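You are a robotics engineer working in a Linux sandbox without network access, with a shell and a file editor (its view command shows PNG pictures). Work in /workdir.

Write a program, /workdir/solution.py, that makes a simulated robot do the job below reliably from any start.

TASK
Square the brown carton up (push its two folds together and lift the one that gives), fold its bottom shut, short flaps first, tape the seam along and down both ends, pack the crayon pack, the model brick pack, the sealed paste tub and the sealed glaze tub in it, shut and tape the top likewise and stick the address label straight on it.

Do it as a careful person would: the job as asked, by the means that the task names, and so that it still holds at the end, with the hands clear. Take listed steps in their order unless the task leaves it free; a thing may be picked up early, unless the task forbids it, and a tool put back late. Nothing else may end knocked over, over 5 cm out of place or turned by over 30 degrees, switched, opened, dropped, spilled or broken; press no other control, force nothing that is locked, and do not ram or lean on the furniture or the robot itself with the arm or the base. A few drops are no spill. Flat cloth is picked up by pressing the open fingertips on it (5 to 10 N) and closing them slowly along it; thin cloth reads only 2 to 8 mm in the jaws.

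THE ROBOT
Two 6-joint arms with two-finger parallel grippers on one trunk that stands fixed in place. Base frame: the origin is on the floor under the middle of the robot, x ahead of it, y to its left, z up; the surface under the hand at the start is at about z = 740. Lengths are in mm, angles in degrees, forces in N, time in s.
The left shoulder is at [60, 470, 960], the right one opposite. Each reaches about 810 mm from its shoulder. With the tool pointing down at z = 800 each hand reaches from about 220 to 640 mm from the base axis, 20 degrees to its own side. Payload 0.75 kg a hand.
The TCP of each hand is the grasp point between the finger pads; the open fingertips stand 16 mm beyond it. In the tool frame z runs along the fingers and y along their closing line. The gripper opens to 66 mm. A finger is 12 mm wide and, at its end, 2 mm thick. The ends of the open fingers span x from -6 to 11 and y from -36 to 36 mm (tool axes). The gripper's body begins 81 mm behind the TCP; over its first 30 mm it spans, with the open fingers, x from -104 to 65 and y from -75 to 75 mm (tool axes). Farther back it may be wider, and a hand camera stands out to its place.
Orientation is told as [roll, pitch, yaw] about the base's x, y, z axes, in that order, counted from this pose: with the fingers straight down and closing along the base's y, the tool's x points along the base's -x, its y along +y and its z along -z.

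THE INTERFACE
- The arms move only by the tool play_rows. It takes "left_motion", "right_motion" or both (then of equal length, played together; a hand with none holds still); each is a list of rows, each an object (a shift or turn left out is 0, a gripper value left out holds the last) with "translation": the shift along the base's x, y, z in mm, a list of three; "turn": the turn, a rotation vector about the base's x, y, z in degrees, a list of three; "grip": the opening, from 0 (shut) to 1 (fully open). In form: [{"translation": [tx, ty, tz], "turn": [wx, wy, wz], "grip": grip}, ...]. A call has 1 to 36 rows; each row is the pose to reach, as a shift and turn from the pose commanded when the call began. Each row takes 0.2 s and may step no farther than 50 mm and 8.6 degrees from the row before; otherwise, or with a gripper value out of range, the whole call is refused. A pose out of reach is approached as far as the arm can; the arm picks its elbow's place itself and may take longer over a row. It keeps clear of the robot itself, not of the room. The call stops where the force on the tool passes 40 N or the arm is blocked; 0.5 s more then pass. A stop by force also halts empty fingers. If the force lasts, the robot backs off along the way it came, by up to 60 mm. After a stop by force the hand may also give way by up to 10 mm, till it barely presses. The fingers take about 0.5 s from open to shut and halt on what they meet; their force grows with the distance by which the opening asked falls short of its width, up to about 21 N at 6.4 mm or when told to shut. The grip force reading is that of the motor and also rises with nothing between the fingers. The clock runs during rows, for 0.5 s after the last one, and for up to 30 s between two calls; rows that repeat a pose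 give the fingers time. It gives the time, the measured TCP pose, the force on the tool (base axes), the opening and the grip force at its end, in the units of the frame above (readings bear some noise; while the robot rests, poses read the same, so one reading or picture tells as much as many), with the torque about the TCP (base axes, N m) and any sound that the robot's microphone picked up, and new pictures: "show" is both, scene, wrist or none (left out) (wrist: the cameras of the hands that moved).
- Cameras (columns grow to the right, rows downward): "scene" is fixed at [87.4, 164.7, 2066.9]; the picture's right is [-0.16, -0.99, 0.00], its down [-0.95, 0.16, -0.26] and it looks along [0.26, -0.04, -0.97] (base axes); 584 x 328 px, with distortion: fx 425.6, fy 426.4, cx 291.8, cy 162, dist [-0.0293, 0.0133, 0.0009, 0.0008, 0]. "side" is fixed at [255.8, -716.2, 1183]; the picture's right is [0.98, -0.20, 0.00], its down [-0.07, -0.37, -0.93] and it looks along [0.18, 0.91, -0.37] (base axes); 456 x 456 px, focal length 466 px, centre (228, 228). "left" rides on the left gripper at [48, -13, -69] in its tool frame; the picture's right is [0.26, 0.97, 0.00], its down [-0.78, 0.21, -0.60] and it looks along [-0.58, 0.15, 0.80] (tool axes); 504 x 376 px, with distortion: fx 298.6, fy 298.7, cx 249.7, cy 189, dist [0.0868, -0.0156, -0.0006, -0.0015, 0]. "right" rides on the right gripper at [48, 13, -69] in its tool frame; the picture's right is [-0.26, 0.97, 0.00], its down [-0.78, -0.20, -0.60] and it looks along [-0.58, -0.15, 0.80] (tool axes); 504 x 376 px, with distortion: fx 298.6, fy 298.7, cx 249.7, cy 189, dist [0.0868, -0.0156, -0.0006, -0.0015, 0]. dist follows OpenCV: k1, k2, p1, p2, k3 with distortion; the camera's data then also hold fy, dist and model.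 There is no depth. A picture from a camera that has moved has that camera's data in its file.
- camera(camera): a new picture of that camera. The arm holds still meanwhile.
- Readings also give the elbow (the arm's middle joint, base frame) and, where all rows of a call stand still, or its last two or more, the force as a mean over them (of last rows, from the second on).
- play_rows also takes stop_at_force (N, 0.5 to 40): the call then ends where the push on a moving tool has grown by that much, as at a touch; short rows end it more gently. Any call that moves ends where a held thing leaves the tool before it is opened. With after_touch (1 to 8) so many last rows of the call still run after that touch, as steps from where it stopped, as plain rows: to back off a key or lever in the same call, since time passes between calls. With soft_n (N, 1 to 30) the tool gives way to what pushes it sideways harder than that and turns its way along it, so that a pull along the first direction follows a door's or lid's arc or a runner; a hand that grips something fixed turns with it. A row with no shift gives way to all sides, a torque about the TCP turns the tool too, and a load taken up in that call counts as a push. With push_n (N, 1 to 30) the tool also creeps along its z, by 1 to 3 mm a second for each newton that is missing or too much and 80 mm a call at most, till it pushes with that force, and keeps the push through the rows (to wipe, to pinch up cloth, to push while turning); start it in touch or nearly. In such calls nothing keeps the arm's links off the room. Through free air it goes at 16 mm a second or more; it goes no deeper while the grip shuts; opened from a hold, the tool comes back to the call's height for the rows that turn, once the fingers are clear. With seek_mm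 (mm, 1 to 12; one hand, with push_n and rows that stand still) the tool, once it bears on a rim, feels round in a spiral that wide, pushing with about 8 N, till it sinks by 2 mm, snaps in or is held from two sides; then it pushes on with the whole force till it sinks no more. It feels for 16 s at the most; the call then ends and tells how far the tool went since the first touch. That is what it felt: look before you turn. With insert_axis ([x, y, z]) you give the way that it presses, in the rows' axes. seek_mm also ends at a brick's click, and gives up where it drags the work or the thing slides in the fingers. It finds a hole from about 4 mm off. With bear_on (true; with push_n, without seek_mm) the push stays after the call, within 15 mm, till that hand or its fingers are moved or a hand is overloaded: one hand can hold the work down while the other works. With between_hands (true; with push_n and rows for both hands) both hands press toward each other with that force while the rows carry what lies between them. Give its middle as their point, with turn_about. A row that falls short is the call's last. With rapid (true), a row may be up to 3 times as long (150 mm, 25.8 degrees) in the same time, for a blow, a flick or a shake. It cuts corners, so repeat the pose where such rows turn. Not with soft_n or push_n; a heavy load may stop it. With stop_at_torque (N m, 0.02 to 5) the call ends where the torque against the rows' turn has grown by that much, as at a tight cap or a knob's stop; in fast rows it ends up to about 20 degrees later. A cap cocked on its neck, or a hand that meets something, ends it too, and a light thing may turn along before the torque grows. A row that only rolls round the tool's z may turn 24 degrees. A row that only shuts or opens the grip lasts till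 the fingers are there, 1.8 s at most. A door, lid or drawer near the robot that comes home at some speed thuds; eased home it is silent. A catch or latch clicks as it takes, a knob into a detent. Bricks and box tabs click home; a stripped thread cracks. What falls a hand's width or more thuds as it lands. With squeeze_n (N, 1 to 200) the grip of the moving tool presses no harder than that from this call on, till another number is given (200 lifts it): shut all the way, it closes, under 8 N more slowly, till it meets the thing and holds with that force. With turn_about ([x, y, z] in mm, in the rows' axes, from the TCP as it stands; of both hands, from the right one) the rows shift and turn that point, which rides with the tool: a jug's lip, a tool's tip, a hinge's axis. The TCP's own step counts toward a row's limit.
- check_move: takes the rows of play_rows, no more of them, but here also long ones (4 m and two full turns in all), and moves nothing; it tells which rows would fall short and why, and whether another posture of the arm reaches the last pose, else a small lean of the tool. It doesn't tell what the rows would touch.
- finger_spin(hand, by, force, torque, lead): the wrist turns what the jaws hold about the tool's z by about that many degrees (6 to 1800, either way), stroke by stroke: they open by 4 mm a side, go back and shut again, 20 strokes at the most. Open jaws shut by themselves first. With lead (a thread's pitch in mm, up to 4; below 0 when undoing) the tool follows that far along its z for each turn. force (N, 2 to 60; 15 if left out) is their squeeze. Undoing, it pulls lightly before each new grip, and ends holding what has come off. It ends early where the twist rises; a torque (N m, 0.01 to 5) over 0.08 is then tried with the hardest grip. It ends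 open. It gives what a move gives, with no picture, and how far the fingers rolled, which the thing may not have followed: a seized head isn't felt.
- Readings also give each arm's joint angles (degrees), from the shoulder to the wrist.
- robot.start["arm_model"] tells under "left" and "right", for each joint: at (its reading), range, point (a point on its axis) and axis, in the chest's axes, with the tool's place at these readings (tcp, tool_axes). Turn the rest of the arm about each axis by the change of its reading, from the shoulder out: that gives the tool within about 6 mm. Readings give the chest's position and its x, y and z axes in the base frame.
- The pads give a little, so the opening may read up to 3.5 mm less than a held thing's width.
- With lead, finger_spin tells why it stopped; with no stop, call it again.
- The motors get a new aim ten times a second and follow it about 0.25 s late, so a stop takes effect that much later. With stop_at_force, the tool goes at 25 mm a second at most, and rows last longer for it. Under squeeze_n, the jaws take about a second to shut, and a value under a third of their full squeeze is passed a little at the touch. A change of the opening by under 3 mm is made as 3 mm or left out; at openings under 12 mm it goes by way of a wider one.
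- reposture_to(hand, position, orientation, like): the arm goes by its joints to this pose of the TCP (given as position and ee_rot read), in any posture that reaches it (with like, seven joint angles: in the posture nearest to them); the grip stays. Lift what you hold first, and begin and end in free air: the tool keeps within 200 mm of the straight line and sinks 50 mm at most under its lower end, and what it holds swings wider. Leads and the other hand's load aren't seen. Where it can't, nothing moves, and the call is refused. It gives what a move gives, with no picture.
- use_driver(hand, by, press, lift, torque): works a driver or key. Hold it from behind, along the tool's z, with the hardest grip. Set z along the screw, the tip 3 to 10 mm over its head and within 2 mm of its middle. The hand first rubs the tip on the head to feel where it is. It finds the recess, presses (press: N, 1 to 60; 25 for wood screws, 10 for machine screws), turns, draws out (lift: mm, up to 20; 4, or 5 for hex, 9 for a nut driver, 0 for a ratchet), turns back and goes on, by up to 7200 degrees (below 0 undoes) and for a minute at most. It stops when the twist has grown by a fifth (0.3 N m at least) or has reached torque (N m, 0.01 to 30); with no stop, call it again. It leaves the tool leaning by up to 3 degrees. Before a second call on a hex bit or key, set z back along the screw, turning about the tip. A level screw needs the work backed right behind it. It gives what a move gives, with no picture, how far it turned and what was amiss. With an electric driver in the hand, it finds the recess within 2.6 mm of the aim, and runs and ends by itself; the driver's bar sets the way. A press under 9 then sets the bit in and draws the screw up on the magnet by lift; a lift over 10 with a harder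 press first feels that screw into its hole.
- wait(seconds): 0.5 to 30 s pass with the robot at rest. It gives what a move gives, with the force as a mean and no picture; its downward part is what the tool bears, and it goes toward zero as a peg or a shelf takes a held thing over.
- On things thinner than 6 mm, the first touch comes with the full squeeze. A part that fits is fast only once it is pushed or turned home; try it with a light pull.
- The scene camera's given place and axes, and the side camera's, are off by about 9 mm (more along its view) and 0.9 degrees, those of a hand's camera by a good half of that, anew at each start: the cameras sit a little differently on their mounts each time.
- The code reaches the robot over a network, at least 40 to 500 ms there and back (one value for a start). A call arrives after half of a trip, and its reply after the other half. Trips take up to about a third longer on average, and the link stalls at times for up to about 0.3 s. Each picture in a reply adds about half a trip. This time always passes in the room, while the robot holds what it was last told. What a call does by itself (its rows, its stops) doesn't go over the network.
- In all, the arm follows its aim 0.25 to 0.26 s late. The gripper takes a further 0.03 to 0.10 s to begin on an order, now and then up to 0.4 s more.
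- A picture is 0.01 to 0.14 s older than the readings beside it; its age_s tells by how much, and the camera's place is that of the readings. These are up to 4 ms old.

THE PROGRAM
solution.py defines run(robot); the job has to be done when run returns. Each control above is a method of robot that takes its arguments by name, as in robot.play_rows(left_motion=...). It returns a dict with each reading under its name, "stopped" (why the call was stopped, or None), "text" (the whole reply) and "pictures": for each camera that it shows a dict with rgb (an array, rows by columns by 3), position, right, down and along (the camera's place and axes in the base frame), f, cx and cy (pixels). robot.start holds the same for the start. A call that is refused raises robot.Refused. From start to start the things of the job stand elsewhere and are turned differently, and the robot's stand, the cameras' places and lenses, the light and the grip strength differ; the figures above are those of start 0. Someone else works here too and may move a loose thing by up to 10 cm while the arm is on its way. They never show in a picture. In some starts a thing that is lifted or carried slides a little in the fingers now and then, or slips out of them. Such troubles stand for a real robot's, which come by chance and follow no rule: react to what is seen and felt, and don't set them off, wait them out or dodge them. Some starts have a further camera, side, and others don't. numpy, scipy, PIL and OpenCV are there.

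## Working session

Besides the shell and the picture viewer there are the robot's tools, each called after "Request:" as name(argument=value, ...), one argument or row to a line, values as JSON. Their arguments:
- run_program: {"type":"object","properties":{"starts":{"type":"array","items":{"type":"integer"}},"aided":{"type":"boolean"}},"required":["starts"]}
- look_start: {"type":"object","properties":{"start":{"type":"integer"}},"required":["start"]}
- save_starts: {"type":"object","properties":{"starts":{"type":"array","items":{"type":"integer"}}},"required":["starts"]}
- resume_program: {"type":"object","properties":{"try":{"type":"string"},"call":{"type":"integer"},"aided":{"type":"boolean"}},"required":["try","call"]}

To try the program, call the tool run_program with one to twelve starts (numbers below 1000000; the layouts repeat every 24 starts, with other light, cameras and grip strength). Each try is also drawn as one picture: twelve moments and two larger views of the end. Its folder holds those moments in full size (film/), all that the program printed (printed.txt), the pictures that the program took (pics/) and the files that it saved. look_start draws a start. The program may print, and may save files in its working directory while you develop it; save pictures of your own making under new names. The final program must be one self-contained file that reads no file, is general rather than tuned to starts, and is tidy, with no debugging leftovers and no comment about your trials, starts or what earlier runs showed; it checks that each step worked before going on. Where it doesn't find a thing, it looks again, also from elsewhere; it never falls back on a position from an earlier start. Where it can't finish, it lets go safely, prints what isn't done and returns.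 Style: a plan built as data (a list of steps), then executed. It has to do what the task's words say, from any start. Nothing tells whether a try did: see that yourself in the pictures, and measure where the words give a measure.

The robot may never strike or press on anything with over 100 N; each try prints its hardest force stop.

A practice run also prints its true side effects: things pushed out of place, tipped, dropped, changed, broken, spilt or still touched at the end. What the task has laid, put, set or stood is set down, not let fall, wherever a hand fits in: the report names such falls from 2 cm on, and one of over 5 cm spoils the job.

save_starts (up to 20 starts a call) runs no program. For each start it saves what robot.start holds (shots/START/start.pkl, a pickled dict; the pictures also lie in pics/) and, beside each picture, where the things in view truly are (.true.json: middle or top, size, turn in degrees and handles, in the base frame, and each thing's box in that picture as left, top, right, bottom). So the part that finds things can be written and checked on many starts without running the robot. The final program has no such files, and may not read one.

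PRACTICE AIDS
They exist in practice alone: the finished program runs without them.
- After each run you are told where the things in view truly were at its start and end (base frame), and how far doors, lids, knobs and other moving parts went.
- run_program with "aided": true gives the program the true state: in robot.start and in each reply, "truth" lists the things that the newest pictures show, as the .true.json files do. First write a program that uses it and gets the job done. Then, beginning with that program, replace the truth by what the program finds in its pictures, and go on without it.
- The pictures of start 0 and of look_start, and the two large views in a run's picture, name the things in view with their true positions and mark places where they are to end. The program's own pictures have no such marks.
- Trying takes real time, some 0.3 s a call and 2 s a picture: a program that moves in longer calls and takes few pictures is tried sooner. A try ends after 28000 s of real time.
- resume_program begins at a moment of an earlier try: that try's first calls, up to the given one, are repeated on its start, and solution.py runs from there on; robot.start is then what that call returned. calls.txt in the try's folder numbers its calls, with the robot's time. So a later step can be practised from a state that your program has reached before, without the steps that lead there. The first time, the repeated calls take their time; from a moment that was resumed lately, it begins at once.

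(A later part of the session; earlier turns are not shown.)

```bash
cd /workdir; cat src/job.py
```

```text
from find import *

# ---------------------------------------------------------------- the steps of the job

NEAR_EDGE, FAR_EDGE = 330, 612
STANDING, UPRIGHT = TABLE + 50.6 + FLAP, TABLE + TOP
HANGING = STANDING + 22
WRIST_UP = A([0, 0, 0, -150, -50, 0])
# The height at which each thing is gripped, and its place in the carton: along, across, and turned by.
# The tall ones stand in the middle, clear of the short flaps' swing.
SPOTS = {'crayon pack': (20, 55, 5, 0), 'model brick pack': (30, -25, -31, 90), 'paste tub': (36, -25, 41, 0), 'glaze tub': (35, 32, -47, 0)}


def upright(x, y, bearing, z):
    return Pose([x, y, z], rz(bearing))


def lying(frame, opening):
    """The carton with its front wall on the table at frame."""
    carton = Carton(frame @ Pose(R=np.column_stack([Y, Z, X])), opening)
    return carton.at(carton.pose + (frame([0, 0, BOARD]) - carton.wall('front').p))


def under(carton):
    return Pose([*carton.wall('front').p[:2], TABLE], rz(bearing_of(carton.pose.R[:, 2])))


def on_side(pose):
    return Pose([pose.p[0], pose.p[1] + 20, TABLE + WIDTH / 2], rz(bearing_of(pose.R[:, 0]) - 9) @ rx(90))


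def gun_in_hand(grip):
    """Its balls, its load and its roller, in the tool's axes."""
    gun = grip.inv()
    return np.column_stack([gun(GUN_BALLS[:, :3]), GUN_BALLS[:, 3]]), (.3, gun([-110, 35, 0])), gun.p


def choose(first, spread, margins, enough=12, count=260):
    """The place near first whose least margin is greatest; margins yields them for a place."""
    best = (-np.inf, None)
    for change in np.random.default_rng(4).normal(size=(count, len(first))) * np.linspace(0, 1.3, count)[:, None] ** .6:
        least, cost = enough, np.linalg.norm(change)
        for margin in margins(*(first + change * spread)) if enough - cost > best[0] else [-np.inf]:
            least = min(least, margin)
            if least - cost <= best[0]:
                break
        else:
            best = (least - cost, first + change * spread, least)
    return best[1:]


class Job(Finder):
    def __init__(self, robot):
        super().__init__(robot)
        self.packed, self.grips = {}, {}

    def step(self, name, *arguments):
        getattr(self, name)(*arguments)

    def paths(self, frame, moves):
        paths = {arm: [(frame @ m.poses[k], m.gaps[k]) for m in moves if m.poses[k]] for k, arm in enumerate(self.arms)}
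        return {arm: ([pose for pose, _ in paths[arm]], paths[arm][0][1]) for arm in (self.R, self.L) if paths[arm]}

    def approach(self, frame, moves, extra=()):
        for arm, (path, gap) in self.paths(frame, moves).items():
            if moves[0].poses[self.arms.index(arm)]:
                self.travel(arm, path, gap, extra)

    def perform(self, frame, moves):
        for move in moves:
            how = dict({'speed': 60}, **move.how)
            settle, firm = how.pop('settle', False), how.pop('firm', False)
            paths = {arm: frame @ pose for arm, pose in zip(self.arms, move.poses) if pose}
            self.move(paths, forces={arm: frame.R @ f for arm, f in zip(self.arms, move.push) if f is not None},
                      grips={arm: gap for arm, gap in zip(self.arms, move.gaps) if gap is not None}, **how)
            if settle:
                self.settle(*paths)
            for arm in paths:
                arm.make_up(firm)

    def do(self, frame, moves, extra=()):
        self.approach(frame, moves, extra)
        self.perform(frame, moves[1:])

    def back_off(self, arm):
        """Back along the fingers, or straight up from pressing or with a load, as far as the arm can."""
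        way = Z if arm.holds or arm.force[2] < -5 else -arm.target.R[:, 2]
        self.move({arm: arm.target}, forces={arm: NONE})
        for length in (65, 50, 35, 20):
            try:
                return self.move({arm: arm.target + length * way}, speed=50)
            except Unreachable:
                continue

    def pause(self, seconds):
        self.read(self.robot.wait(seconds=seconds))

    def ease(self, frame, moves, carried=None, without=None):
        """How well the arms can make these moves: the least room of the joints (degrees) or clearance (2 mm)."""
        least = np.inf
        blocks = self.obstacles(without)
        for arm, (path, _) in self.paths(frame, moves).items():
            tracks = postures(arm, path, False)
            if not tracks:
                return -50
            track = max(tracks, key=lambda t: min(map(room, t)))
            own, arm.carried = arm.carried, arm.carried if carried is None else A(carried).reshape(-1, 4)
            space = Space(arm, blocks)
            bends, elbow = track[:, 4] * np.sign(track[0, 4]), track[:, 2].min()
            least = min(least, *map(room, track), bends.min(), *(space.clearance(q, False) / 2 + 2 for q in track), elbow - 58 if without else elbow / 2 - 10)
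            arm.carried = own
        return least

    def leeway(self, *cartons):
        """How far they keep from the other things, on the same scale."""
        points = np.vstack([block.rim() for blocks in self.things.values() for block in blocks])
        gaps = [block.distance(points) for carton in cartons for block in carton.blocks().values()]
        return (min(gaps) if min(gaps) > 3 else min(carton.footprint.distance(points) for carton in cartons)) / 2 + 2

    # ---- squaring up

    def line_up(self):
        """Drags the flat carton to where both hands can work on it."""
        def margins(x, y, yaw):
            frame = Pose([x, y, TABLE], rz(yaw))
            yield frame([-126.6, -25, 0])[0] - NEAR_EDGE + 6
            yield farthest - lying(frame, 2).corners[:, 0].max() + 12
            yield self.leeway(lying(frame, 2), lying(frame, 110))
            yield self.ease(frame, sum(crack_moves(), []))
            yield self.ease(Pose(), hook_moves(lying(frame, 55)))

        if self.carton.opening > 40:
            return
        farthest = max(FAR_EDGE, self.carton.corners[:, 0].max())
        for attempt in range(4):
            now = under(self.see_carton(spread=(5, 5, 2), opening=1))
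            (x, y, yaw), least = choose(A([max(now.p[0], 472), now.p[1], 0]), [12, 12, 4], margins, 10)
            if min(margins(*now.p[:2], bearing_of(now.R[:, 0]))) > least - 2 - attempt:
                return
            start, goal = (frame @ Pose([0, -75, 0]) for frame in (now, Pose([x, y, TABLE], rz(yaw))))
            ways = [[start.toward(goal, share) + bow * np.sin(share * np.pi) * Y for share in (.15, .3, .5, .75, 1)] for bow in (0, 12, -12, 25, -25)]
            way = max(ways, key=lambda way: min(8, self.leeway(*(lying(frame @ Pose([0, 75, 0]), 2) for frame in way[:-1]))))
            self.do(start, [press_flat(90), press_flat(6, settle=True), press_flat(0, speed=20), press_flat(0, 8)])
            for frame in way:
                self.perform(frame, [press_flat(0, 8, speed=40, spin=12)])
            self.perform(goal, [press_flat(6, speed=30), press_flat(70)])
            self.carton = lying(goal @ Pose([0, 75, 0]), 2)
        raise Failed('the flat carton does not get to a good place')

    def open_up(self):
        if self.carton.opening > 40:
            return
        frame = under(self.carton)
        crack, widen, leave = crack_moves()
        self.do(frame, crack)
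        flat, views = self.carton, [self.overview(), self.view(self.R)]
        fits = [self.fit_carton(views, flat.opened(a), [5, 8, 3], 5) for a in (4, 26)]
        self.note('crack', *[(round(c.opening), round(f.found), f.shown) for c, f in fits])
        if best_fit(fits)[0].opening < 15:
            raise Failed('the fold has not given')
        self.perform(frame, widen + leave)
        self.carton = self.carton.opened(55)
        if self.see_carton(opening=10).opening < 40:
            raise Failed('the carton has not opened')

    def take_up(self):
        """The right hand takes the carton by a long bottom flap and holds it bottom up."""
        R, carton = self.R, self.carton
        if carton.pose.R[2, 2] > .5:
            self.do(Pose(), carry_moves(carton, carton.pose)[0])
        else:
            self.do(Pose(), hook_moves(carton))
            carton = carton.at(R.target @ pinch(carton.flap('back', 'bottom'), 33, 0).inv() @ carton.pose).turned_over()
        held = R.target.inv() @ carton.pose
        points = held(carton.pose.inv()(carton.hull.rim(45)))
        R.take('carton', np.column_stack([points, [4] * len(points)]))
        self.check_hold(R, BOARD)
        self.move({R: R.target + 40 * Z})
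        self.carton = carton.at(R.target @ held)
        self.go(R, R.ik((self.shearing_place() + 25 * Z) @ held.inv()))
        R.take('carton')
        self.carton = carton.at(R.pose @ held)
        self.check_hold(R, BOARD)
        self.see_carton(spread=(8, 8, 4, 8, 3, 3), opening=6)

    def shearing_place(self):
        def margins(x, y):
            frame = upright(x, y, 90, HANGING)
            yield self.leeway(Carton(frame, opening), Carton(frame, 45))
            yield self.ease(frame, sum(shear_moves(opening, wall), []), ())
            yield x - NEAR_EDGE - 70

        opening, wall = self.carton.opening, self.carton.wall('front').inv() @ self.R.target
        return upright(*choose(A([420, -75]), [15, 25], margins)[0], 90, HANGING)

    def bring_held(self, goal, **how):
        self.move({self.R: goal @ self.carton.pose.inv() @ self.R.target}, **how)
        self.carton = self.carton.at(goal)

    def square_up(self):
        """Shears the hanging carton beyond square until it stays square, and stands it where it is to be shut."""
        self.take_up()
        frame = self.shearing_place()
        for _ in range(4):
            self.bring_held(frame, speed=40)
            push, back = shear_moves(self.carton.opening, self.carton.wall('front').inv() @ self.R.target)
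            self.do(frame, push)
            self.pause(14)
            self.perform(frame, back)
            self.carton = Carton(frame)
            if self.see_carton(spread=(6, 6, 3, 5, 2, 2), opening=6).opening < 93:
                break
        self.park(self.L)
        self.set_carton_down(self.working_place(STANDING)[0])
        if abs(self.see_carton(opening=4).opening - 90) > 4:
            raise Failed('the carton is not square')

    def set_carton_down(self, place):
        R = self.R
        self.bring_held(upright(*place, HANGING), speed=60)
        self.settle(R)
        self.bring_held(upright(*place, STANDING), speed=25)
        R.take(None)
        self.grip({R: 30})
        self.back_off(R)

    # ---- shutting and taping the end that is up

    def elbow_room(self, frame):
        """How far the end of the gun's handle keeps from the left arm while that holds the carton."""
        tracks = postures(self.L, [frame @ corner_moves()[0][-1].poses[0]])
        ends = A([(frame @ move.poses[1] @ GUN_GRIP.inv())(GUN_BALLS[-1, :3]) for move in tape_moves(GUN_GRIP)[5]])
        points, radii = balls(self.L, tracks[0][0], 0) if tracks else (ends, 0)
        return (np.linalg.norm(points - ends[:, None], axis=2) - radii).min() - GUN_BALLS[-1, 3]

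    def work_margins(self, x, y, bearing, z):
        frame = upright(x, y, bearing, z)
        yield self.leeway(self.carton.at(frame)) - 4
        yield self.elbow_room(upright(x, y, bearing - 2.5, z)) / 3 + 2
        yield self.ease(frame, short_moves()) + 3
        yield self.ease(frame, sum(tape_moves(GUN_GRIP), []), gun_in_hand(GUN_GRIP)[0], 'tape gun')
        yield self.ease(frame, long_moves(-16 * (z < STANDING - 20)) + sum(seam_moves(), [])) + 3
        yield self.ease(frame, crease_moves())
        yield self.ease(frame, sum(corner_moves(), []))
        if frame.p[2] > UPRIGHT + 20:
            yield self.ease(Pose(), tumble_moves(self.carton.at(frame), on_side(frame), (35, 0)))

    def work_margin(self):
        pose = self.carton.pose
        return min(self.work_margins(*pose.p[:2], bearing_of(pose.R[:, 0]), pose.p[2]))

    def carry(self, goal):
        """Sets the carton at goal, by a long flap that stands up or else between both hands; tells whether there was room to."""
        ways = [sum(carry_moves(self.carton, goal, *grip), []) for grip in (('front', 33, 180), ('back', -30, 0)) if abs(self.carton.angles(grip[:1])) < 25]
        ways = [(min(4, self.ease(Pose(), moves)), moves) for moves in ways + [tumble_moves(self.carton, goal, (0, 30))]]
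        ease, moves = max(ways, key=lambda way: way[0])
        if ease > 2:
            self.do(Pose(), moves)
            self.carton = self.carton.at(goal)
        return ease > 2

    def working_place(self, z):
        return choose(A([412, -127, 114.5]), [12, 16, 3], lambda *place: self.work_margins(*place, z), 8)

    def bring_to_work(self):
        if self.carton.pose.p[2] > UPRIGHT + 20 and self.carton.angles(SHORT).min() < 48 and abs(self.carton.opening - 90) > 4:
            self.square_up()
        place, least = self.working_place(self.carton.pose.p[2])
        for attempt in range(4):
            margin = self.work_margin()
            if margin > min(least - 2, 4) - attempt or not self.carry(upright(*place, self.carton.pose.p[2])) and margin > 0:
                return
            self.see_carton(LONG)
        raise Failed('the carton does not get to a good place')

    def stand_long_flaps(self):
        """Gets them upright or a little outward, clear of the short ones' way."""
        peaks = A([30.0, 30.0])
        for _ in range(5):
            angles = self.carton.angles(LONG)[::-1]
            if angles.max() > 3:
                self.do(self.carton.pose, each(*(spread_moves(a, min(a - 8, -30)) for a in angles)))
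                self.carton.set(LONG, -12)
            elif angles.min() < -16:
                self.do(self.carton.pose, each(*(raise_moves(a, peak if a < -12 else a + 20) for a, peak in zip(angles, peaks))))
                self.carton.set(LONG, -10)
                peaks += 6
            else:
                return
            self.see_carton(LONG)
        raise Failed('the long flaps do not stand up')

    def fold_short_flaps(self):
        for _ in range(4):
            angles = self.carton.angles(SHORT)
            if angles.min() > 85:
                return
            if angles.min() < 48:
                self.do(self.carton.pose, short_moves(max(0, angles.min() - 10)))
                self.carton.set(SHORT, 68)
            else:
                self.do(self.carton.pose, crease_moves())
                self.carton.set(SHORT, 93)
            self.see_carton(WALLS)
        raise Failed('the short flaps do not stay down')

    def fold_long_flaps(self):
        """It ends with the left hand holding both down."""
        carton = self.carton
        far, near = carton.angles(LONG) - 2
        self.do(carton.pose, each(long_moves(near), long_moves(far)))
        carton.set(WALLS, 90)
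        self.perform(carton.pose, seam_moves()[0])
        if self.see_carton(LONG, (6, 6, 3)).angles(LONG).min() < 82:
            raise Failed('the long flaps do not stay down')
        self.carton.set(LONG, 90)
        if self.work_margin() < -1:
            raise Failed('the carton has moved out of good reach')

    def gun_path(self, grip):
        """From where the hand is on the lying gun till that is lifted, as far as the wrist can follow."""
        return [pose for pose in tipping(self.places['tape gun'], grip) if -172 < self.R.ik(pose, WRIST_UP)[3] < -90]

    def fetch_gun(self):
        def hand(height):
            return Pose((self.places['tape gun'] @ GUN_GRIP).p + height * Z, self.gun_path(GUN_GRIP)[0].R)

        R = self.R
        self.find('tape gun')
        self.go(R, R.ik(hand(75), WRIST_UP), 56)
        self.settle(R)
        self.places['tape gun'] = self.confirm('tape gun', R)
        self.move({R: hand(12)}, speed=60)
        self.settle(R)
        self.move({R: hand(0)}, speed=25)
        self.grip({R: 0}, hold=5)
        if not 15 < R.gap < 27:
            raise Failed('the hand has missed the handle')
        del self.things['tape gun']
        self.hold_gun(GUN_GRIP)
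        self.move({R: self.gun_path(GUN_GRIP)}, speed=60)
        self.check_hold(R, 21)

    def hold_gun(self, grip):
        self.grips['tape gun'] = grip
        self.R.take('tape gun', *gun_in_hand(grip))

    def measure_gun(self):
        grip, fit = self.gun_grip(self.grips['tape gun'])
        if fit.share < .3:
            raise Failed('the gun does not show in the hand')
        self.hold_gun(grip)
        stages = tape_moves(grip)
        if not postures(self.R, self.paths(self.carton.pose, sum(stages, []))[self.R][0], False):
            raise Failed('the gun has turned too far in the hand')
        return stages

    def roller(self):
        """Where the readings put its middle, from the middle of the carton's top."""
        return self.carton.pose.inv()(self.R.pose(self.R.point)) - TOP * Z

    def perform_until(self, moves, done):
        return any(self.perform(self.carton.pose, [move]) or done() for move in moves)

    def tape(self):
        frame = self.carton.pose
        stages = tape_moves(self.grips['tape gun'])
        self.approach(frame, sum(stages, []))
        self.perform(frame, self.measure_gun()[0][1:2])
        near, up, over, first, second, down, cut, away = self.measure_gun()
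        self.taped = None
        self.perform(frame, near[2:] + up)
        wall = self.roller()[0]
        if not self.perform_until(over, lambda: self.roller()[0] > wall + 6) or self.perform_until(first, lambda: self.roller()[2] < 2):
            raise Failed('the roller has not got onto the top')
        hold, leave = corner_moves()
        self.perform(frame, seam_moves()[1])
        self.do(frame, hold)
        if self.perform_until(second, lambda: self.roller()[2] < 0 or abs(self.roller()[1]) > 14):
            raise Failed('the roller has left the seam')
        self.perform(frame, down)
        self.perform_until(cut, lambda: 'snap' in self.sounds)
        self.perform(frame, away[:1] + leave)
        self.park(self.L)
        self.perform(frame, away[1:])

    def put_back(self, name):
        arm, pose = next(arm for arm in self.arms if arm.holds == name), self.places[name]
        path = self.gun_path(self.grips[name])[::-1] if name == 'tape gun' else [pose @ self.grips[name] + z * Z for z in (80, 25, 0)]
        self.travel(arm, path)
        self.move({arm: path[1:]}, speed=30)
        arm.take(None)
        self.grip({arm: min(66, arm.gap + 30)})
        self.move({arm: arm.target + 100 * Z})
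        self.know(name, pose)

    def see_tape(self):
        """Notes whether tape holds the flaps, and tells whether it runs all along the seam and down both ends."""
        frame = self.see_carton(LONG).pose
        stations = [frame @ Pose([along, 0, TOP]) for along in range(-104, 105, 16)]
        stations += [frame @ Pose([end * LENGTH / 2, 0, TOP - down], ry(end * 90)) for end in (-1, 1) for down in (12, 22, 32)]
        covers = []
        for aside in (0, 25, -25):
            for arm in self.arms:
                end = frame([-arm.side * LENGTH / 2, 0, TOP - 10])
                covers.append(list(self.tape_cover(self.look(arm, end, bearing_of(end - frame.p) + aside, 45, 260), stations)))
            best = [max((c for c in column if c is not None), default=None) for column in zip(*covers)]
            self.note('tape', [None if b is None else round(b, 2) for b in best])
            if None not in best:
                break
        covered = [cover is None or cover > .25 for cover in best]
        self.taped = sum(covered[:-6]) > 4 and self.carton.angles(LONG).max() > 70
        if self.taped:
            self.carton.set(WALLS, 90)
        return self.taped and all(covered)

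    def check_tape(self):
        if not self.see_tape():
            raise Failed('the tape does not cover the seam and both ends')

    # ---- turning over and packing

    def turn_over(self):
        if not self.taped:
            return
        if self.carton.pose.R[2, 2] > .5:
            half = on_side(self.carton.pose)
            self.do(Pose(), tumble_moves(self.carton, half, (35, 0)))
            self.carton = self.carton.at(half)
            self.see_carton()

        def margins(x, y, bearing):
            goal = upright(x, y, bearing, UPRIGHT) @ Pose(R=rx(180))
            yield self.leeway(self.carton.at(goal))
            yield self.carton.at(goal).hull.distance(grippers) / 2 + 2
            yield self.ease(Pose(), tumble_moves(self.carton, goal, (35, -40)))
            yield self.ease(upright(x, y, bearing, UPRIGHT), spread_moves(0, -115) + [one(LEFT, tip_at([-22, -25, -35], DOWN @ rz(90)))]) + 2

        grippers = np.vstack([self.places[name]([[0, y, 100] for y in (-78, 0, 78)]) for name in ITEMS if 'pack' in name])
        goal = upright(*choose(A([375, -8, 95]), [8, 10, 3], margins)[0], UPRIGHT) @ Pose(R=rx(180))
        self.do(Pose(), tumble_moves(self.carton, goal, (35, -40)))
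        self.carton, self.taped = self.carton.at(goal).turned_over(), False
        self.see_carton(WALLS)

    def spread_long_flaps(self):
        for _ in range(3):
            angles = self.carton.angles(LONG)[::-1]
            if angles.max() < -52:
                return
            self.do(self.carton.pose, each(*(spread_moves(a, -115) for a in angles)))
            self.carton.set(LONG, -66)
            self.see_carton(LONG)
        raise Failed('the long flaps do not stay spread')

    def plan_packing(self, name, foot):
        """The grip that leaves most room for taking the thing and putting it in: that room, its pose on the foot, and the foot at both ends."""
        (length, width, _), (height, *place, yaw) = THINGS[name].size, SPOTS[name]
        turns = [Pose(R=rz(a)) for a in range(0, 360, 180 if length > width else 15)]
        packed = [block for other, pose in self.packed.items() for block in THINGS[other].blocks(self.carton.pose @ pose)]
        space, inside, found = self.space(self.L, width + 10), Space(self.L, packed + [self.carton.blocks()[wall] for wall in WALLS]), []

        def worth(hand, *heights):
            return max([min(*map(room, t), *(space.clearance(q, False) for q in t)) for t in postures(self.L, [hand + z * Z for z in heights], False)], default=-99)

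        for pitch in (-24, -18, -9, 0, 9, 18):
            for along in np.unique(np.linspace(width - length, length - width, 5) / 2):
                grip = tip_at([along, 0, height], ry(pitch) @ DOWN) @ Pose([0, 0, 10])
                picks = [(min(worth(pose @ grip, 60, 0), space.clearance_of(pose @ grip, 66) + 12), pose) for pose in (foot @ t for t in turns)]
                puts = [(min(worth(hand, 130, 60, 0), inside.clearance_of(hand, width) + 6), pose)
                        for pose in (Pose([*place, FLOOR], rz(yaw)) @ t for t in turns) for hand in [self.carton.pose @ pose @ grip]]
                pick, put = (max(choices, key=lambda choice: choice[0]) for choices in (picks, puts))
                found.append((min(pick[0], put[0], 12) - abs(along) * .05 - abs(pitch) * .03, grip, pick[1], put[1]))
        return max(found, key=lambda choice: choice[0])

    def pack(self, name):
        if name in self.grips and self.note_packed(name):
            return
        L, (length, width, height) = self.L, THINGS[name].size
        middle, pose = Pose(height / 2 * Z), self.find(name)
        blocks = self.things.pop(name)
        worth, grip, foot, spot = self.plan_packing(name, pose @ middle.inv())
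        self.note('packing', worth, turn_of(grip.R @ DOWN), grip.p, spot.p, bearing_of(spot.R[:, 0]))
        if worth < -3:
            raise Failed(f'there is no room to pack the {name}')
        self.travel(L, [foot @ grip + 55 * Z, foot @ grip], 66, blocks)
        self.settle(L)
        foot = self.confirm(name, L) @ pose.inv() @ foot
        self.move({L: foot @ grip + (height - grip([2.8, 0, 16])[2] + 5) * Z})
        self.settle(L)
        self.move({L: foot @ grip}, speed=40)
        self.grip({L: 0}, hold=5)
        middles = grip.inv()([[x, 0, height / 2] for x in np.linspace(width - length, length - width, 3) / 2])
        self.places[name], self.grips[name] = foot @ middle, middle.inv() @ grip
        L.take(name, np.column_stack([middles, [np.hypot(width, height) / 2] * 3]), (.1, middles[1]))
        self.move({L: foot @ grip + 70 * Z}, speed=60)
        self.check_hold(L, width)
        hand = self.carton.pose @ spot @ grip
        self.travel(L, [hand + 135 * Z, hand])
        self.check_hold(L, width)
        self.view(L)
        self.move({L: hand + 45 * Z}, speed=60)
        self.settle(L)
        self.move({L: hand + -Z}, speed=30, persist=0)
        L.take(None)
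        self.grip({L: width + 6})
        self.move({L: hand + 135 * Z}, speed=60)
        self.see_carton()
        if not self.note_packed(name):
            raise Failed(f'the {name} is not in the carton')

    def note_packed(self, name):
        pose = self.see_in_carton(name)
        if pose:
            self.packed[name] = pose
        return pose

    def check_hold(self, arm, width):
        if not max(.8, width - 6) < arm.gap < width + 3:
            raise Failed(f'the {arm.holds} is not in the hand')

    # ---- the label

    def peel_label(self):
        if self.L.holds:
            return
        reach, pull = peel_moves()
        frame = self.find('label')
        self.approach(frame, reach + pull)
        self.settle(self.L)
        self.confirm('label', self.L)
        self.perform(frame, reach[1:] + pull)
        self.grips['label'] = reach[-1].poses[0]
        self.L.take('label', LABEL_BALLS)

    def stick_label(self):
        L, frame = self.L, self.see_carton().pose
        self.do(frame, label_moves()[0][:2])
        slip, fit = self.label_slip(self.look(self.R, L.pose([0, -10, 60]), bearing_of(-frame.R[:, 0]), 45, 300))
        if fit.share < .5:
            L.take(None)
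            raise Failed('the label is not in the hand')
        lay, pin, press = label_moves(slip)
        self.perform(frame, lay[1:])
        L.take(None)
        self.do(frame, pin)
        self.park(L)
        self.perform(frame, press)

    def check_label(self):
        frame = self.see_carton().pose
        view = self.look(self.R, frame([0, LABEL_SIDE, TOP]), rise=75, distance=280)
        pose, _ = STUCK_LABEL.spot(view, frame.p, 110, Pose((frame.p[2] + TOP) * Z))
        pose, fit = STUCK_LABEL.fit([view], pose, [4, 4, 4])
        pose = frame.inv() @ pose
        self.note('label', pose.p, wrap(bearing_of(pose.R[:, 0]), 180), fit.share)
        if fit.share < .5 or abs(wrap(bearing_of(pose.R[:, 0]), 180)) > 6 or abs(pose.p[1]) > 44:
            raise Failed('the label does not lie straight on the top')

    # ---- after a mishap

    def withdraw(self, arm):
        """Out of whatever the hand is at, with what it means to hold."""
        if arm.holds != 'label' and arm.gap < 1:
            arm.take(None)
        if arm.holds == 'carton':
            return self.set_carton_down([*self.carton.pose.p[:2], 90])
        if not arm.holds and 1 < arm.gap < 40:
            self.grip({arm: min(66, arm.gap + 30)}, forces={arm: NONE})
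        if self.carton and self.carton.hull.distance(balls(arm, arm.goal, arm.gap)[0]) < 30:
            self.back_off(arm)

    def clear_hands(self, keep=()):
        for arm in (self.R, self.L):
            self.withdraw(arm)
        self.park()
        for arm in self.arms:
            if arm.holds and arm.holds not in keep:
                self.put_back(arm.holds)
        self.park()

    def recover(self):
        self.clear_hands(keep=['label'])
        if self.taped is None:
            self.see_tape()
        elif self.carton:
            self.see_carton(WALLS if self.carton.pose.R[2, 2] > .5 else (), opening=10)
```

```bash
cd /workdir; cat src/moves.py src/plan.py
```

```text
from world import *

# ---------------------------------------------------------------- the manoeuvres, as lists of moves in the frame of what they work on


class Move:
    """Poses, forces and openings for the left and the right hand; None leaves one as it is."""

    def __init__(self, poses, push=(None, None), gaps=(None, None), **how):
        self.poses, self.push, self.gaps, self.how = poses, push, gaps, how


def one(side, pose, push=None, gap=None, **how):
    return Move(*[(None, value) if side > 0 else (value, None) for value in (pose, push, gap)], **how)


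def both(pose, push=None, gap=None, right=None, **how):
    """The left hand's move, and the same turned half round for the right hand."""
    return Move((pose, Pose(R=rz(180)) @ (right or pose)), (push, None if push is None else rz(180) @ push), (gap, gap), **how)


def each(left, right):
    """The left hand's part of some moves, together with the right hand's part of others."""
    return [Move((a.poses[0], b.poses[1]), (a.push[0], b.push[1]), a.gaps, **a.how) for a, b in zip(left, right)]


def cos(angle):
    return np.cos(np.radians(angle))


def stride(first, last, most):
    return np.linspace(first, last, int(abs(last - first) / most) + 2)[1:]


LEFT, RIGHT, NONE, SQUARE = -1, 1, np.zeros(3), Carton(Pose())


def on_flap(wall, angle, out, reach):
    return SQUARE.flap(wall, 'top', angle)([0, out, reach])


def into_flap(wall, angle):
    return -SQUARE.flap(wall, 'top', angle).R[:, 1]


def finger_at(place, R, toward, gap, x=2.8):
    """The pose that brings the end of one finger, the one on the side toward, to this place."""
    return tip_at(place, R, x, np.sign(R[:, 1] @ toward) * gap / 2)


def press_flat(height, force=0.0, **how):
    """Frame: on the table under the flat carton's middle, x toward its top flaps."""
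    hands = [tip_at([-35, y, z + height], tilt(bearing, 12), 7.7) for y, z, bearing in ((125, 9, -45), (-125, 12.4, 45))]
    return Move(hands, (-force * Z,) * 2, (50, 50), **how)


def crack_moves():
    """Frame: on the table under the middle of the lying front wall. One hand pins that wall's flap, the other lifts the fold."""
    def pin(inward, z, lean=38):
        return finger_at([inward - 126.6, -25, z], tilt(-10, lean, 90), -Z, 5.6)

    def fold(opening, inward, under):
        return finger_at(A([-100, -110, BOARD]) + rx(-opening) @ [0, inward - 146.6, -under], tilt(65, 40, 90), -Z, 71.6)

    crack = [Move((pin(-8, 90), fold(2, -12, 3.3) + 90 * Z), gaps=(0, 66)),
             Move((pin(-8, 20), fold(2, -12, 3.3) + 15 * Z)),
             Move((pin(-8, 5), fold(2, -10, 7)), speed=25, settle=True),
             one(LEFT, pin(3, 4.5), speed=15), one(LEFT, pin(3, 2), -15 * Z, speed=15, hold=1),
             one(RIGHT, fold(2, 12, 7.5), speed=15)]
    crack += [one(RIGHT, fold(a, 15, 7.5), speed=25) for a in (6, 12, 20, 30)]
    widen = [one(LEFT, pin(12, 2, 48), -12 * Z, speed=20), one(LEFT, pin(12, 2, 48), -28 * Z, hold=1)]
    widen += [one(RIGHT, fold(a, 20, 5), speed=45) for a in range(40, 111, 10)] + [one(RIGHT, fold(110, 20, 5), hold=10)]
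    widen += [one(RIGHT, fold(a, 20, 5)) for a in range(95, 34, -15)]
    leave = [Move((pin(12, 7, 48), fold(35, -15, 15)), (NONE, None)), Move((pin(-30, 20, 45), fold(35, -30, 15) + [-15, 0, 45]))]
    return crack, widen, leave


def pinch(flap, lean, roll):
    return flap @ Pose([0, 0, FLAP - 15], ry(180 + lean) @ rz(roll))


def hook_moves(carton):
    """World frame. Takes the lying carton by its upper bottom flap, rocking it up on the far ends of its flaps."""
    pivot, axis = Pose(carton.flap('front', 'top')([0, BOARD / 2, FLAP])), carton.pose.R[:, 0]
    grips = {a: pivot @ Pose(R=turn(axis * a)) @ pivot.inv() @ pinch(carton.flap('back', 'bottom'), 33, 0) for a in range(0, 29, 7)}
    path = [Pose(grip.p, grips[28].R) + 15 * (1 - a / 28) * Z for a, grip in grips.items()]
    moves = [one(RIGHT, path[0] @ Pose([0, 0, -50]), gap=60), one(RIGHT, path[0], speed=50)]
    return moves + [one(RIGHT, pose, gap=gap) for pose, gap in zip(path[1:], (52, 44, 36, 30))] + [one(RIGHT, path[-1], gap=0, hold=4)]


def shear_moves(opening, held):
    """Frame: the middle of the hanging carton, which stays there; held is the right hand's pose on the far wall."""
    def hands(angle, out):
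        carton = Carton(Pose(), angle)
        push = tip_at(carton.flap('left', 'top', 3)([0, out, 30]), tilt(180 + .8 * max(0, 70 - angle), 30, 180))
        return push, carton.wall('front') @ held

    start = [Move((hands(opening, 35)[0], None), gaps=(0, None)), Move((hands(opening, 12)[0], None))]
    push = [Move(hands(angle, 4)) for angle in stride(opening, 30, 12)]
    back = [Move(hands(angle, 4 if angle < 90 else 12)) for angle in stride(30, 90, 12)]
    return start + push, back + [Move((hands(90, 45)[0] + 30 * Z, None))]


def carry_moves(carton, goal, wall='front', lean=33, roll=180):
    """World frame. Its stages: take the carton by a long flap, bring it to goal, let go."""
    start, end = (pinch(c.flap(wall, 'top'), lean, roll) for c in (carton, carton.at(goal)))
    take = [one(RIGHT, start @ Pose([0, 0, -45]), gap=30), one(RIGHT, start, speed=50, settle=True), one(RIGHT, start, gap=0, hold=4)]
    bring = [one(RIGHT, start + 3 * Z), one(RIGHT, end + 3 * Z, speed=50), one(RIGHT, end, settle=True)]
    return take, bring, [one(RIGHT, end, gap=30, hold=3), one(RIGHT, end @ Pose([0, 0, -50]))]


def short_moves(start=0.0):
    def at(angle, out=4):
        return tip_at(on_flap('left', angle, out, 60 if angle < 80 else 52), tilt(180, 22, 180))

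    moves = [both(at(start, 30), gap=60), both(at(start, 14), settle=True)]
    moves += [both(at(a), 7 * into_flap('left', a), speed=50) for a in stride(start + 5, 115, 20)]
    return moves + [both(at(70), NONE, speed=50), both(at(45, 8)), both(at(40, 8) + 25 * Z)]


def crease_moves():
    """Each hand straddles an end wall and squeezes its flap flat against it, so that the flap stays down afterwards."""
    def at(depth, gap, **how):
        hands = [finger_at(on_flap('left', 0, BOARD / 2, -depth), tilt(180, 24, roll), X, 16) for roll in (-90, 90)]
        return both(hands[0], None, gap, hands[1], **how)

    squeeze = [at(37, gap, hold=2) for gap in (46, 34, 24)] + [at(37, 16, hold=18), at(37, 60, hold=3)]
    return [at(-70, 60), at(-35, 60, settle=True), at(37, 60, speed=30)] + squeeze + [at(-80, 60)]


def on_long_flap(angle, out, reach):
    return tip_at(on_flap('back', angle, out, reach) + np.interp(angle, (45, 90), (-9, 12)) * X, tilt(180, 42 + 4 * cos(angle), -25 * cos(angle) ** 3))


def long_moves(start=0.0):
    moves = [both(on_long_flap(start, 18, 74), gap=0), both(on_long_flap(start, 14, 68), settle=True)]
    moves += [both(on_long_flap(a, 9 * cos(a) + 1, 62 - a / 11), min(3 + k, 7) * into_flap('back', a), speed=40, firm=True)
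              for k, a in enumerate(np.linspace(start, 90, 11)[1:])]
    return moves + [both(on_long_flap(91, 1, 52), -16 * Z, hold=10)]


def seam_moves():
    """While the right hand keeps the far flap down, the left one opens astride the seam; and later it leaves."""
    def astride(gap, z, roll=0):
        return finger_at(on_flap('back', 90, BOARD / 2, 42) + [24 + gap * .7, 0, z], tilt(180, 38 - gap / 5, roll), Y, gap + 3, 7.7)

    hold = [one(LEFT, astride(gap, 4, 20), -4 * Z - gap / 28 * Y, gap, speed=30, hold=1) for gap in (0, 22, 44, 66)]
    hold += [one(LEFT, astride(66, 0), push, speed=20, hold=1) for push in (-6 * Z - 2 * Y, -12 * Z - Y, -24 * Z)]
    hold += [one(RIGHT, Pose(R=rz(180)) @ on_long_flap(91, 1, 52) + [-45, 0, 40], NONE)]
    return hold, [one(LEFT, astride(66, 40) + 10 * X, NONE, speed=40)]


def corner_moves():
    """The left hand holds the carton down beside the gun's lane."""
    def at(z, back=0):
        return tip_at([68, -59, TOP + z], tilt(138, 65, 20), 7.7) @ Pose([0, 0, -back])

    hold = [one(LEFT, at(25, 70), gap=0), one(LEFT, at(12), settle=True), one(LEFT, at(0), -14 * Z, speed=20), one(LEFT, at(0), -26 * Z, hold=1)]
    return hold, [one(LEFT, at(25, 60), NONE, speed=40)]


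GUN_GRIP = tip_at([-175, 33.5, -5], ry(2) @ DOWN @ rz(180))
GUN_BALLS = A([(0, 0, z, 14) for z in (-18, 0, 18)] + [(-14, 22, z, 9) for z in (-20, 0, 20)] + [(-45, 12, 0, 30)]
              + [(*point, 32) for point in ring(30, 0, ROLL, 6)] + [(a, 33.5, 0, 19) for a in (-180, -215, -250, -280)], float)
END, DROP = LENGTH / 2 + 12, -46


def tipping(gun, grip):
    """Held level, the gun would swing down between the fingers; so it is rolled onto its edge, head on the table, and then lifted."""
    edge, swing = Pose([0, -12, -29]), min(0, -4 - bearing_of(gun.R[:, 0]))
    path = [gun @ edge @ Pose(R=rz(swing * u) @ ry(8 * u) @ rx(56 * u)) @ edge.inv() @ grip for u in np.linspace(0, 1, 29)]
    return path + [path[-1] + 80 * Z]


def roll(grip, along, z, lean, push=None, steer=0, **how):
    """The roller's middle to a place on the seam's line, with the handle leaning ahead by lean."""
    gun = Pose([along, 0, TOP + z], rx(steer) @ ry(lean) @ np.column_stack([-Z, -X, Y]))
    return one(RIGHT, gun @ grip, push, **how)


def tape_moves(grip):
    """Its stages: near the first end, up that, over its edge, along the top in two parts, down the second end, the cut, and away."""
    near = [roll(grip, -175, 30, -45), roll(grip, -160, 18, -55, settle=True), roll(grip, -END - 14, DROP, -55, settle=True)]
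    up = [roll(grip, -END, DROP, -55, force * X, speed=15, hold=2) for force in (0, 3, 5, 7)]
    up += [roll(grip, -END, z, lean, 7 * X, speed=20) for z, lean in ((-37, -57), (-27, -60), (-16, -63), (-6, -66))]
    over = [roll(grip, -END, z, -66, 6.5 * X, speed=15) for z in range(2, 36, 5)]
    onto = [roll(grip, -118, 13, -45, 4 * X, speed=15), roll(grip, -112, 12, -25, 3 * X - 5 * Z, speed=15)]
    top = [roll(grip, along, 12, lean, X - force * Z, speed=25) for along, lean, force in
           ((-108, -5, 12), (-98, 1, 17), (-70, 1, 18), (-30, 8, 20), (20, 10, 20), (60, 12, 20), (90, 16, 18))]
    down = [roll(grip, 106, 12, 30, X - 9 * Z, speed=25), roll(grip, END - 2, 10, 38, X - 2 * Z, speed=15)]
    down += [roll(grip, END + 7, z, lean, NONE, speed=20) for z, lean in ((0, 48), (-3, 63), (-6, 78))]
    down += [roll(grip, END, -6, 78, -force * X, speed=15, hold=1) for force in (3, 7)]
    down += [roll(grip, END, z, lean, -7 * X, steer, speed=20, spin=12) for z, lean, steer in ((-20, 78, 2), (-34, 77, 4), (DROP, 76, 6))]
    cut = [roll(grip, END + 2, DROP, lean, -3 * X, max(0, lean - 50) / 4, speed=20, spin=10) for lean in (60, 50, 44, 38, 32, 26)]
    away = [roll(grip, END + 25, DROP + 5, 30, NONE, speed=30), roll(grip, END + 25, 30, 30), roll(grip, 0, 80, 0)]
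    return near, up, over, onto + top[:3], top[3:], down, cut, away


def tumble_moves(carton, goal, hold):
    """World frame. Both hands clamp the end walls at hold and give the carton a quarter turn about its long axis."""
    up = unit((carton.pose.R[2] + goal.R[2]) * [0, 1, 1])

    def clamp(pose, out=0, force=0, **how):
        hands = []
        for end in (1, -1):
            R = axes(-end * X * cos(9) - up * cos(81), np.cross(up, X))
            hands.append(pose @ tip_at([end * (LENGTH / 2 + out), *hold], R @ rz(180 * (R[:, 0] @ up > 0)), 7.7))
        return Move(hands, (-force * pose.R[:, 0], force * pose.R[:, 0]), (50, 50), **how)

    middle = Pose([0, *hold])
    poses = [(carton.pose @ middle).toward(goal @ middle, share) @ middle.inv() for share in np.linspace(0, 1, 7)]
    poses = [pose + max(0, TABLE + 11 - carton.at(pose).corners[:, 2].min()) * Z for pose in poses]
    moves = [clamp(carton.pose, 25), clamp(carton.pose, 3, settle=True), clamp(carton.pose, 0, 7, speed=20)]
    return moves + [clamp(pose, 0, 7) for pose in poses] + [clamp(goal + -Z, 0, 7, speed=25), clamp(goal, 25, speed=30)]


def spread_moves(start, peak):
    def at(angle, inward=0, reach=62):
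        return tip_at(on_flap('back', angle, -4.5 - inward, reach) + 15 * X, tilt(180, 30))

    moves = [both(at(start, 12, 100), gap=0), both(at(start, 12), settle=True)]
    moves += [both(at(a), -6 * into_flap('back', a), speed=40) for a in np.linspace(start, peak, 9)[1:]]
    eased = at(max(peak, -65), 14) if peak < -65 else at(start, 12)
    return moves + [both(at(peak), hold=15), both(eased, NONE, speed=40), both(eased + 80 * Z)]


def raise_moves(start, peak):
    def at(angle, out=0, up=0):
        R = tilt(180, 36)
        return finger_at(on_flap('back', angle, BOARD / 2, FLAP) + [20 + max(angle, 0) / 2.5, out, up] + 12 * R[:, 2], R, Y, 44)

    moves = [both(at(start, 9, 45), gap=44), both(at(start, 9), settle=True), both(at(start), speed=20)]
    moves += [both(at(a), -6 * Y, speed=40) for a in np.linspace(start, peak, 8)[1:]]
    return moves + [both(at(peak - 35), NONE, speed=40), both(at(peak - 35, 0, 50))]


def peel_moves():
    """Frame: the label's middle on its feeder, x toward the feeder's back."""
    def at(inward, z=0, tip=75):
        return tip_at([inward - 57, 0, z], tilt(0, tip, 90))

    reach = [one(LEFT, at(-45, 70), gap=30), one(LEFT, at(-30, 3)), one(LEFT, at(-8), settle=True), one(LEFT, at(17), speed=25, settle=True), one(LEFT, at(17), gap=0, hold=4)]
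    return reach, [one(LEFT, at(0, 6), speed=15), one(LEFT, at(-30, 15), speed=20), one(LEFT, at(-100, 60), speed=40), one(LEFT, at(-100, 150, 65), speed=40)]


LABEL_BALLS = A([(x, y, z, 12) for x in (-26, 2, 30) for y, z in ((0, 30), (-5, 60), (-14, 90), (-22, 105))], float)
LABEL_SIDE = 36


def label_moves(slip=Pose()):
    """The left hand lays the label along the near flap; the right one pins its free end, then presses it on all over."""
    def laying(along, z):
        return tip_at([along, LABEL_SIDE, TOP + z], tilt(180, 65, 90)) @ slip.inv()

    def dab(along, z, push=None, **how):
        return one(RIGHT, tip_at([along, LABEL_SIDE, TOP + z], tilt(0, 22), 7.7), push, **how)

    lay = [one(LEFT, laying(18, 110)), one(LEFT, laying(18, 85), settle=True)]
    lay += [one(LEFT, laying(*at), speed=25) for at in ((18, 62), (26, 45), (36, 25), (40, 10), (40, 4))]
    pin = [dab(-42, 50, gap=40), dab(-42, 10, settle=True), dab(-42, 0, speed=15), dab(-42, 0, -8 * Z, hold=2)]
    pin += [one(LEFT, laying(40, 7), gap=8, hold=3), one(LEFT, laying(62, 8), speed=15), one(LEFT, laying(110, 12), speed=30), one(LEFT, laying(170, 60))]
    press = [dab(-42, 12, NONE, speed=30)]
    for along in (-21, 0, 22, 46):
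        press += [dab(along, 8), dab(along, 0, -8 * Z, speed=15, hold=2), dab(along, 12, NONE, speed=30)]
    return lay, pin, press + [dab(20, 80)]
from job import *

# ---------------------------------------------------------------- the plan


def shut_and_tape(end):
    return [(f'fold the short {end} flaps', [('stand_long_flaps',), ('bring_to_work',), ('stand_long_flaps',), ('fold_short_flaps',)]),
            (f'shut and tape the {end}', [('bring_to_work',), ('fold_long_flaps',), ('fetch_gun',), ('tape',), ('put_back', 'tape gun'), ('check_tape',)])]


PLAN = [('get ready', [('calibrate',), ('survey',)]),
        ('square the carton up', [('line_up',), ('open_up',), ('square_up',)]),
        *shut_and_tape('bottom'),
        ('turn the carton over', [('turn_over',), ('spread_long_flaps',)]),
        *[(f'pack the {name}', [('pack', name)]) for name in ITEMS],
        *shut_and_tape('top'),
        ('stick the label on', [('peel_label',), ('stick_label',)]),
        ('get the label straight', [('check_label',)]),
        ('clear the hands', [('park',)])]
TRIES = 4


def attempt(job, steps):
    """Works through some steps, and tells whether all of them succeeded."""
    for name, *arguments in steps:
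        try:
            job.step(name, *arguments)
        except (Failed, job.robot.Refused) as trouble:
            print(f'{name}: {trouble}')
            return False
    return True


def carry_out(job, plan):
    for number, (_, steps) in enumerate(plan):
        if not any(attempt(job, [('recover',)] * (again > 0) + steps) for again in range(TRIES)):
            any(attempt(job, [('clear_hands',)]) for _ in range(TRIES))
            print('Not done:', '; '.join(what for what, _ in plan[number:]))
            return
    print('The carton is packed, taped and labelled.')


def run(robot):
    carry_out(Job(robot), PLAN)
```

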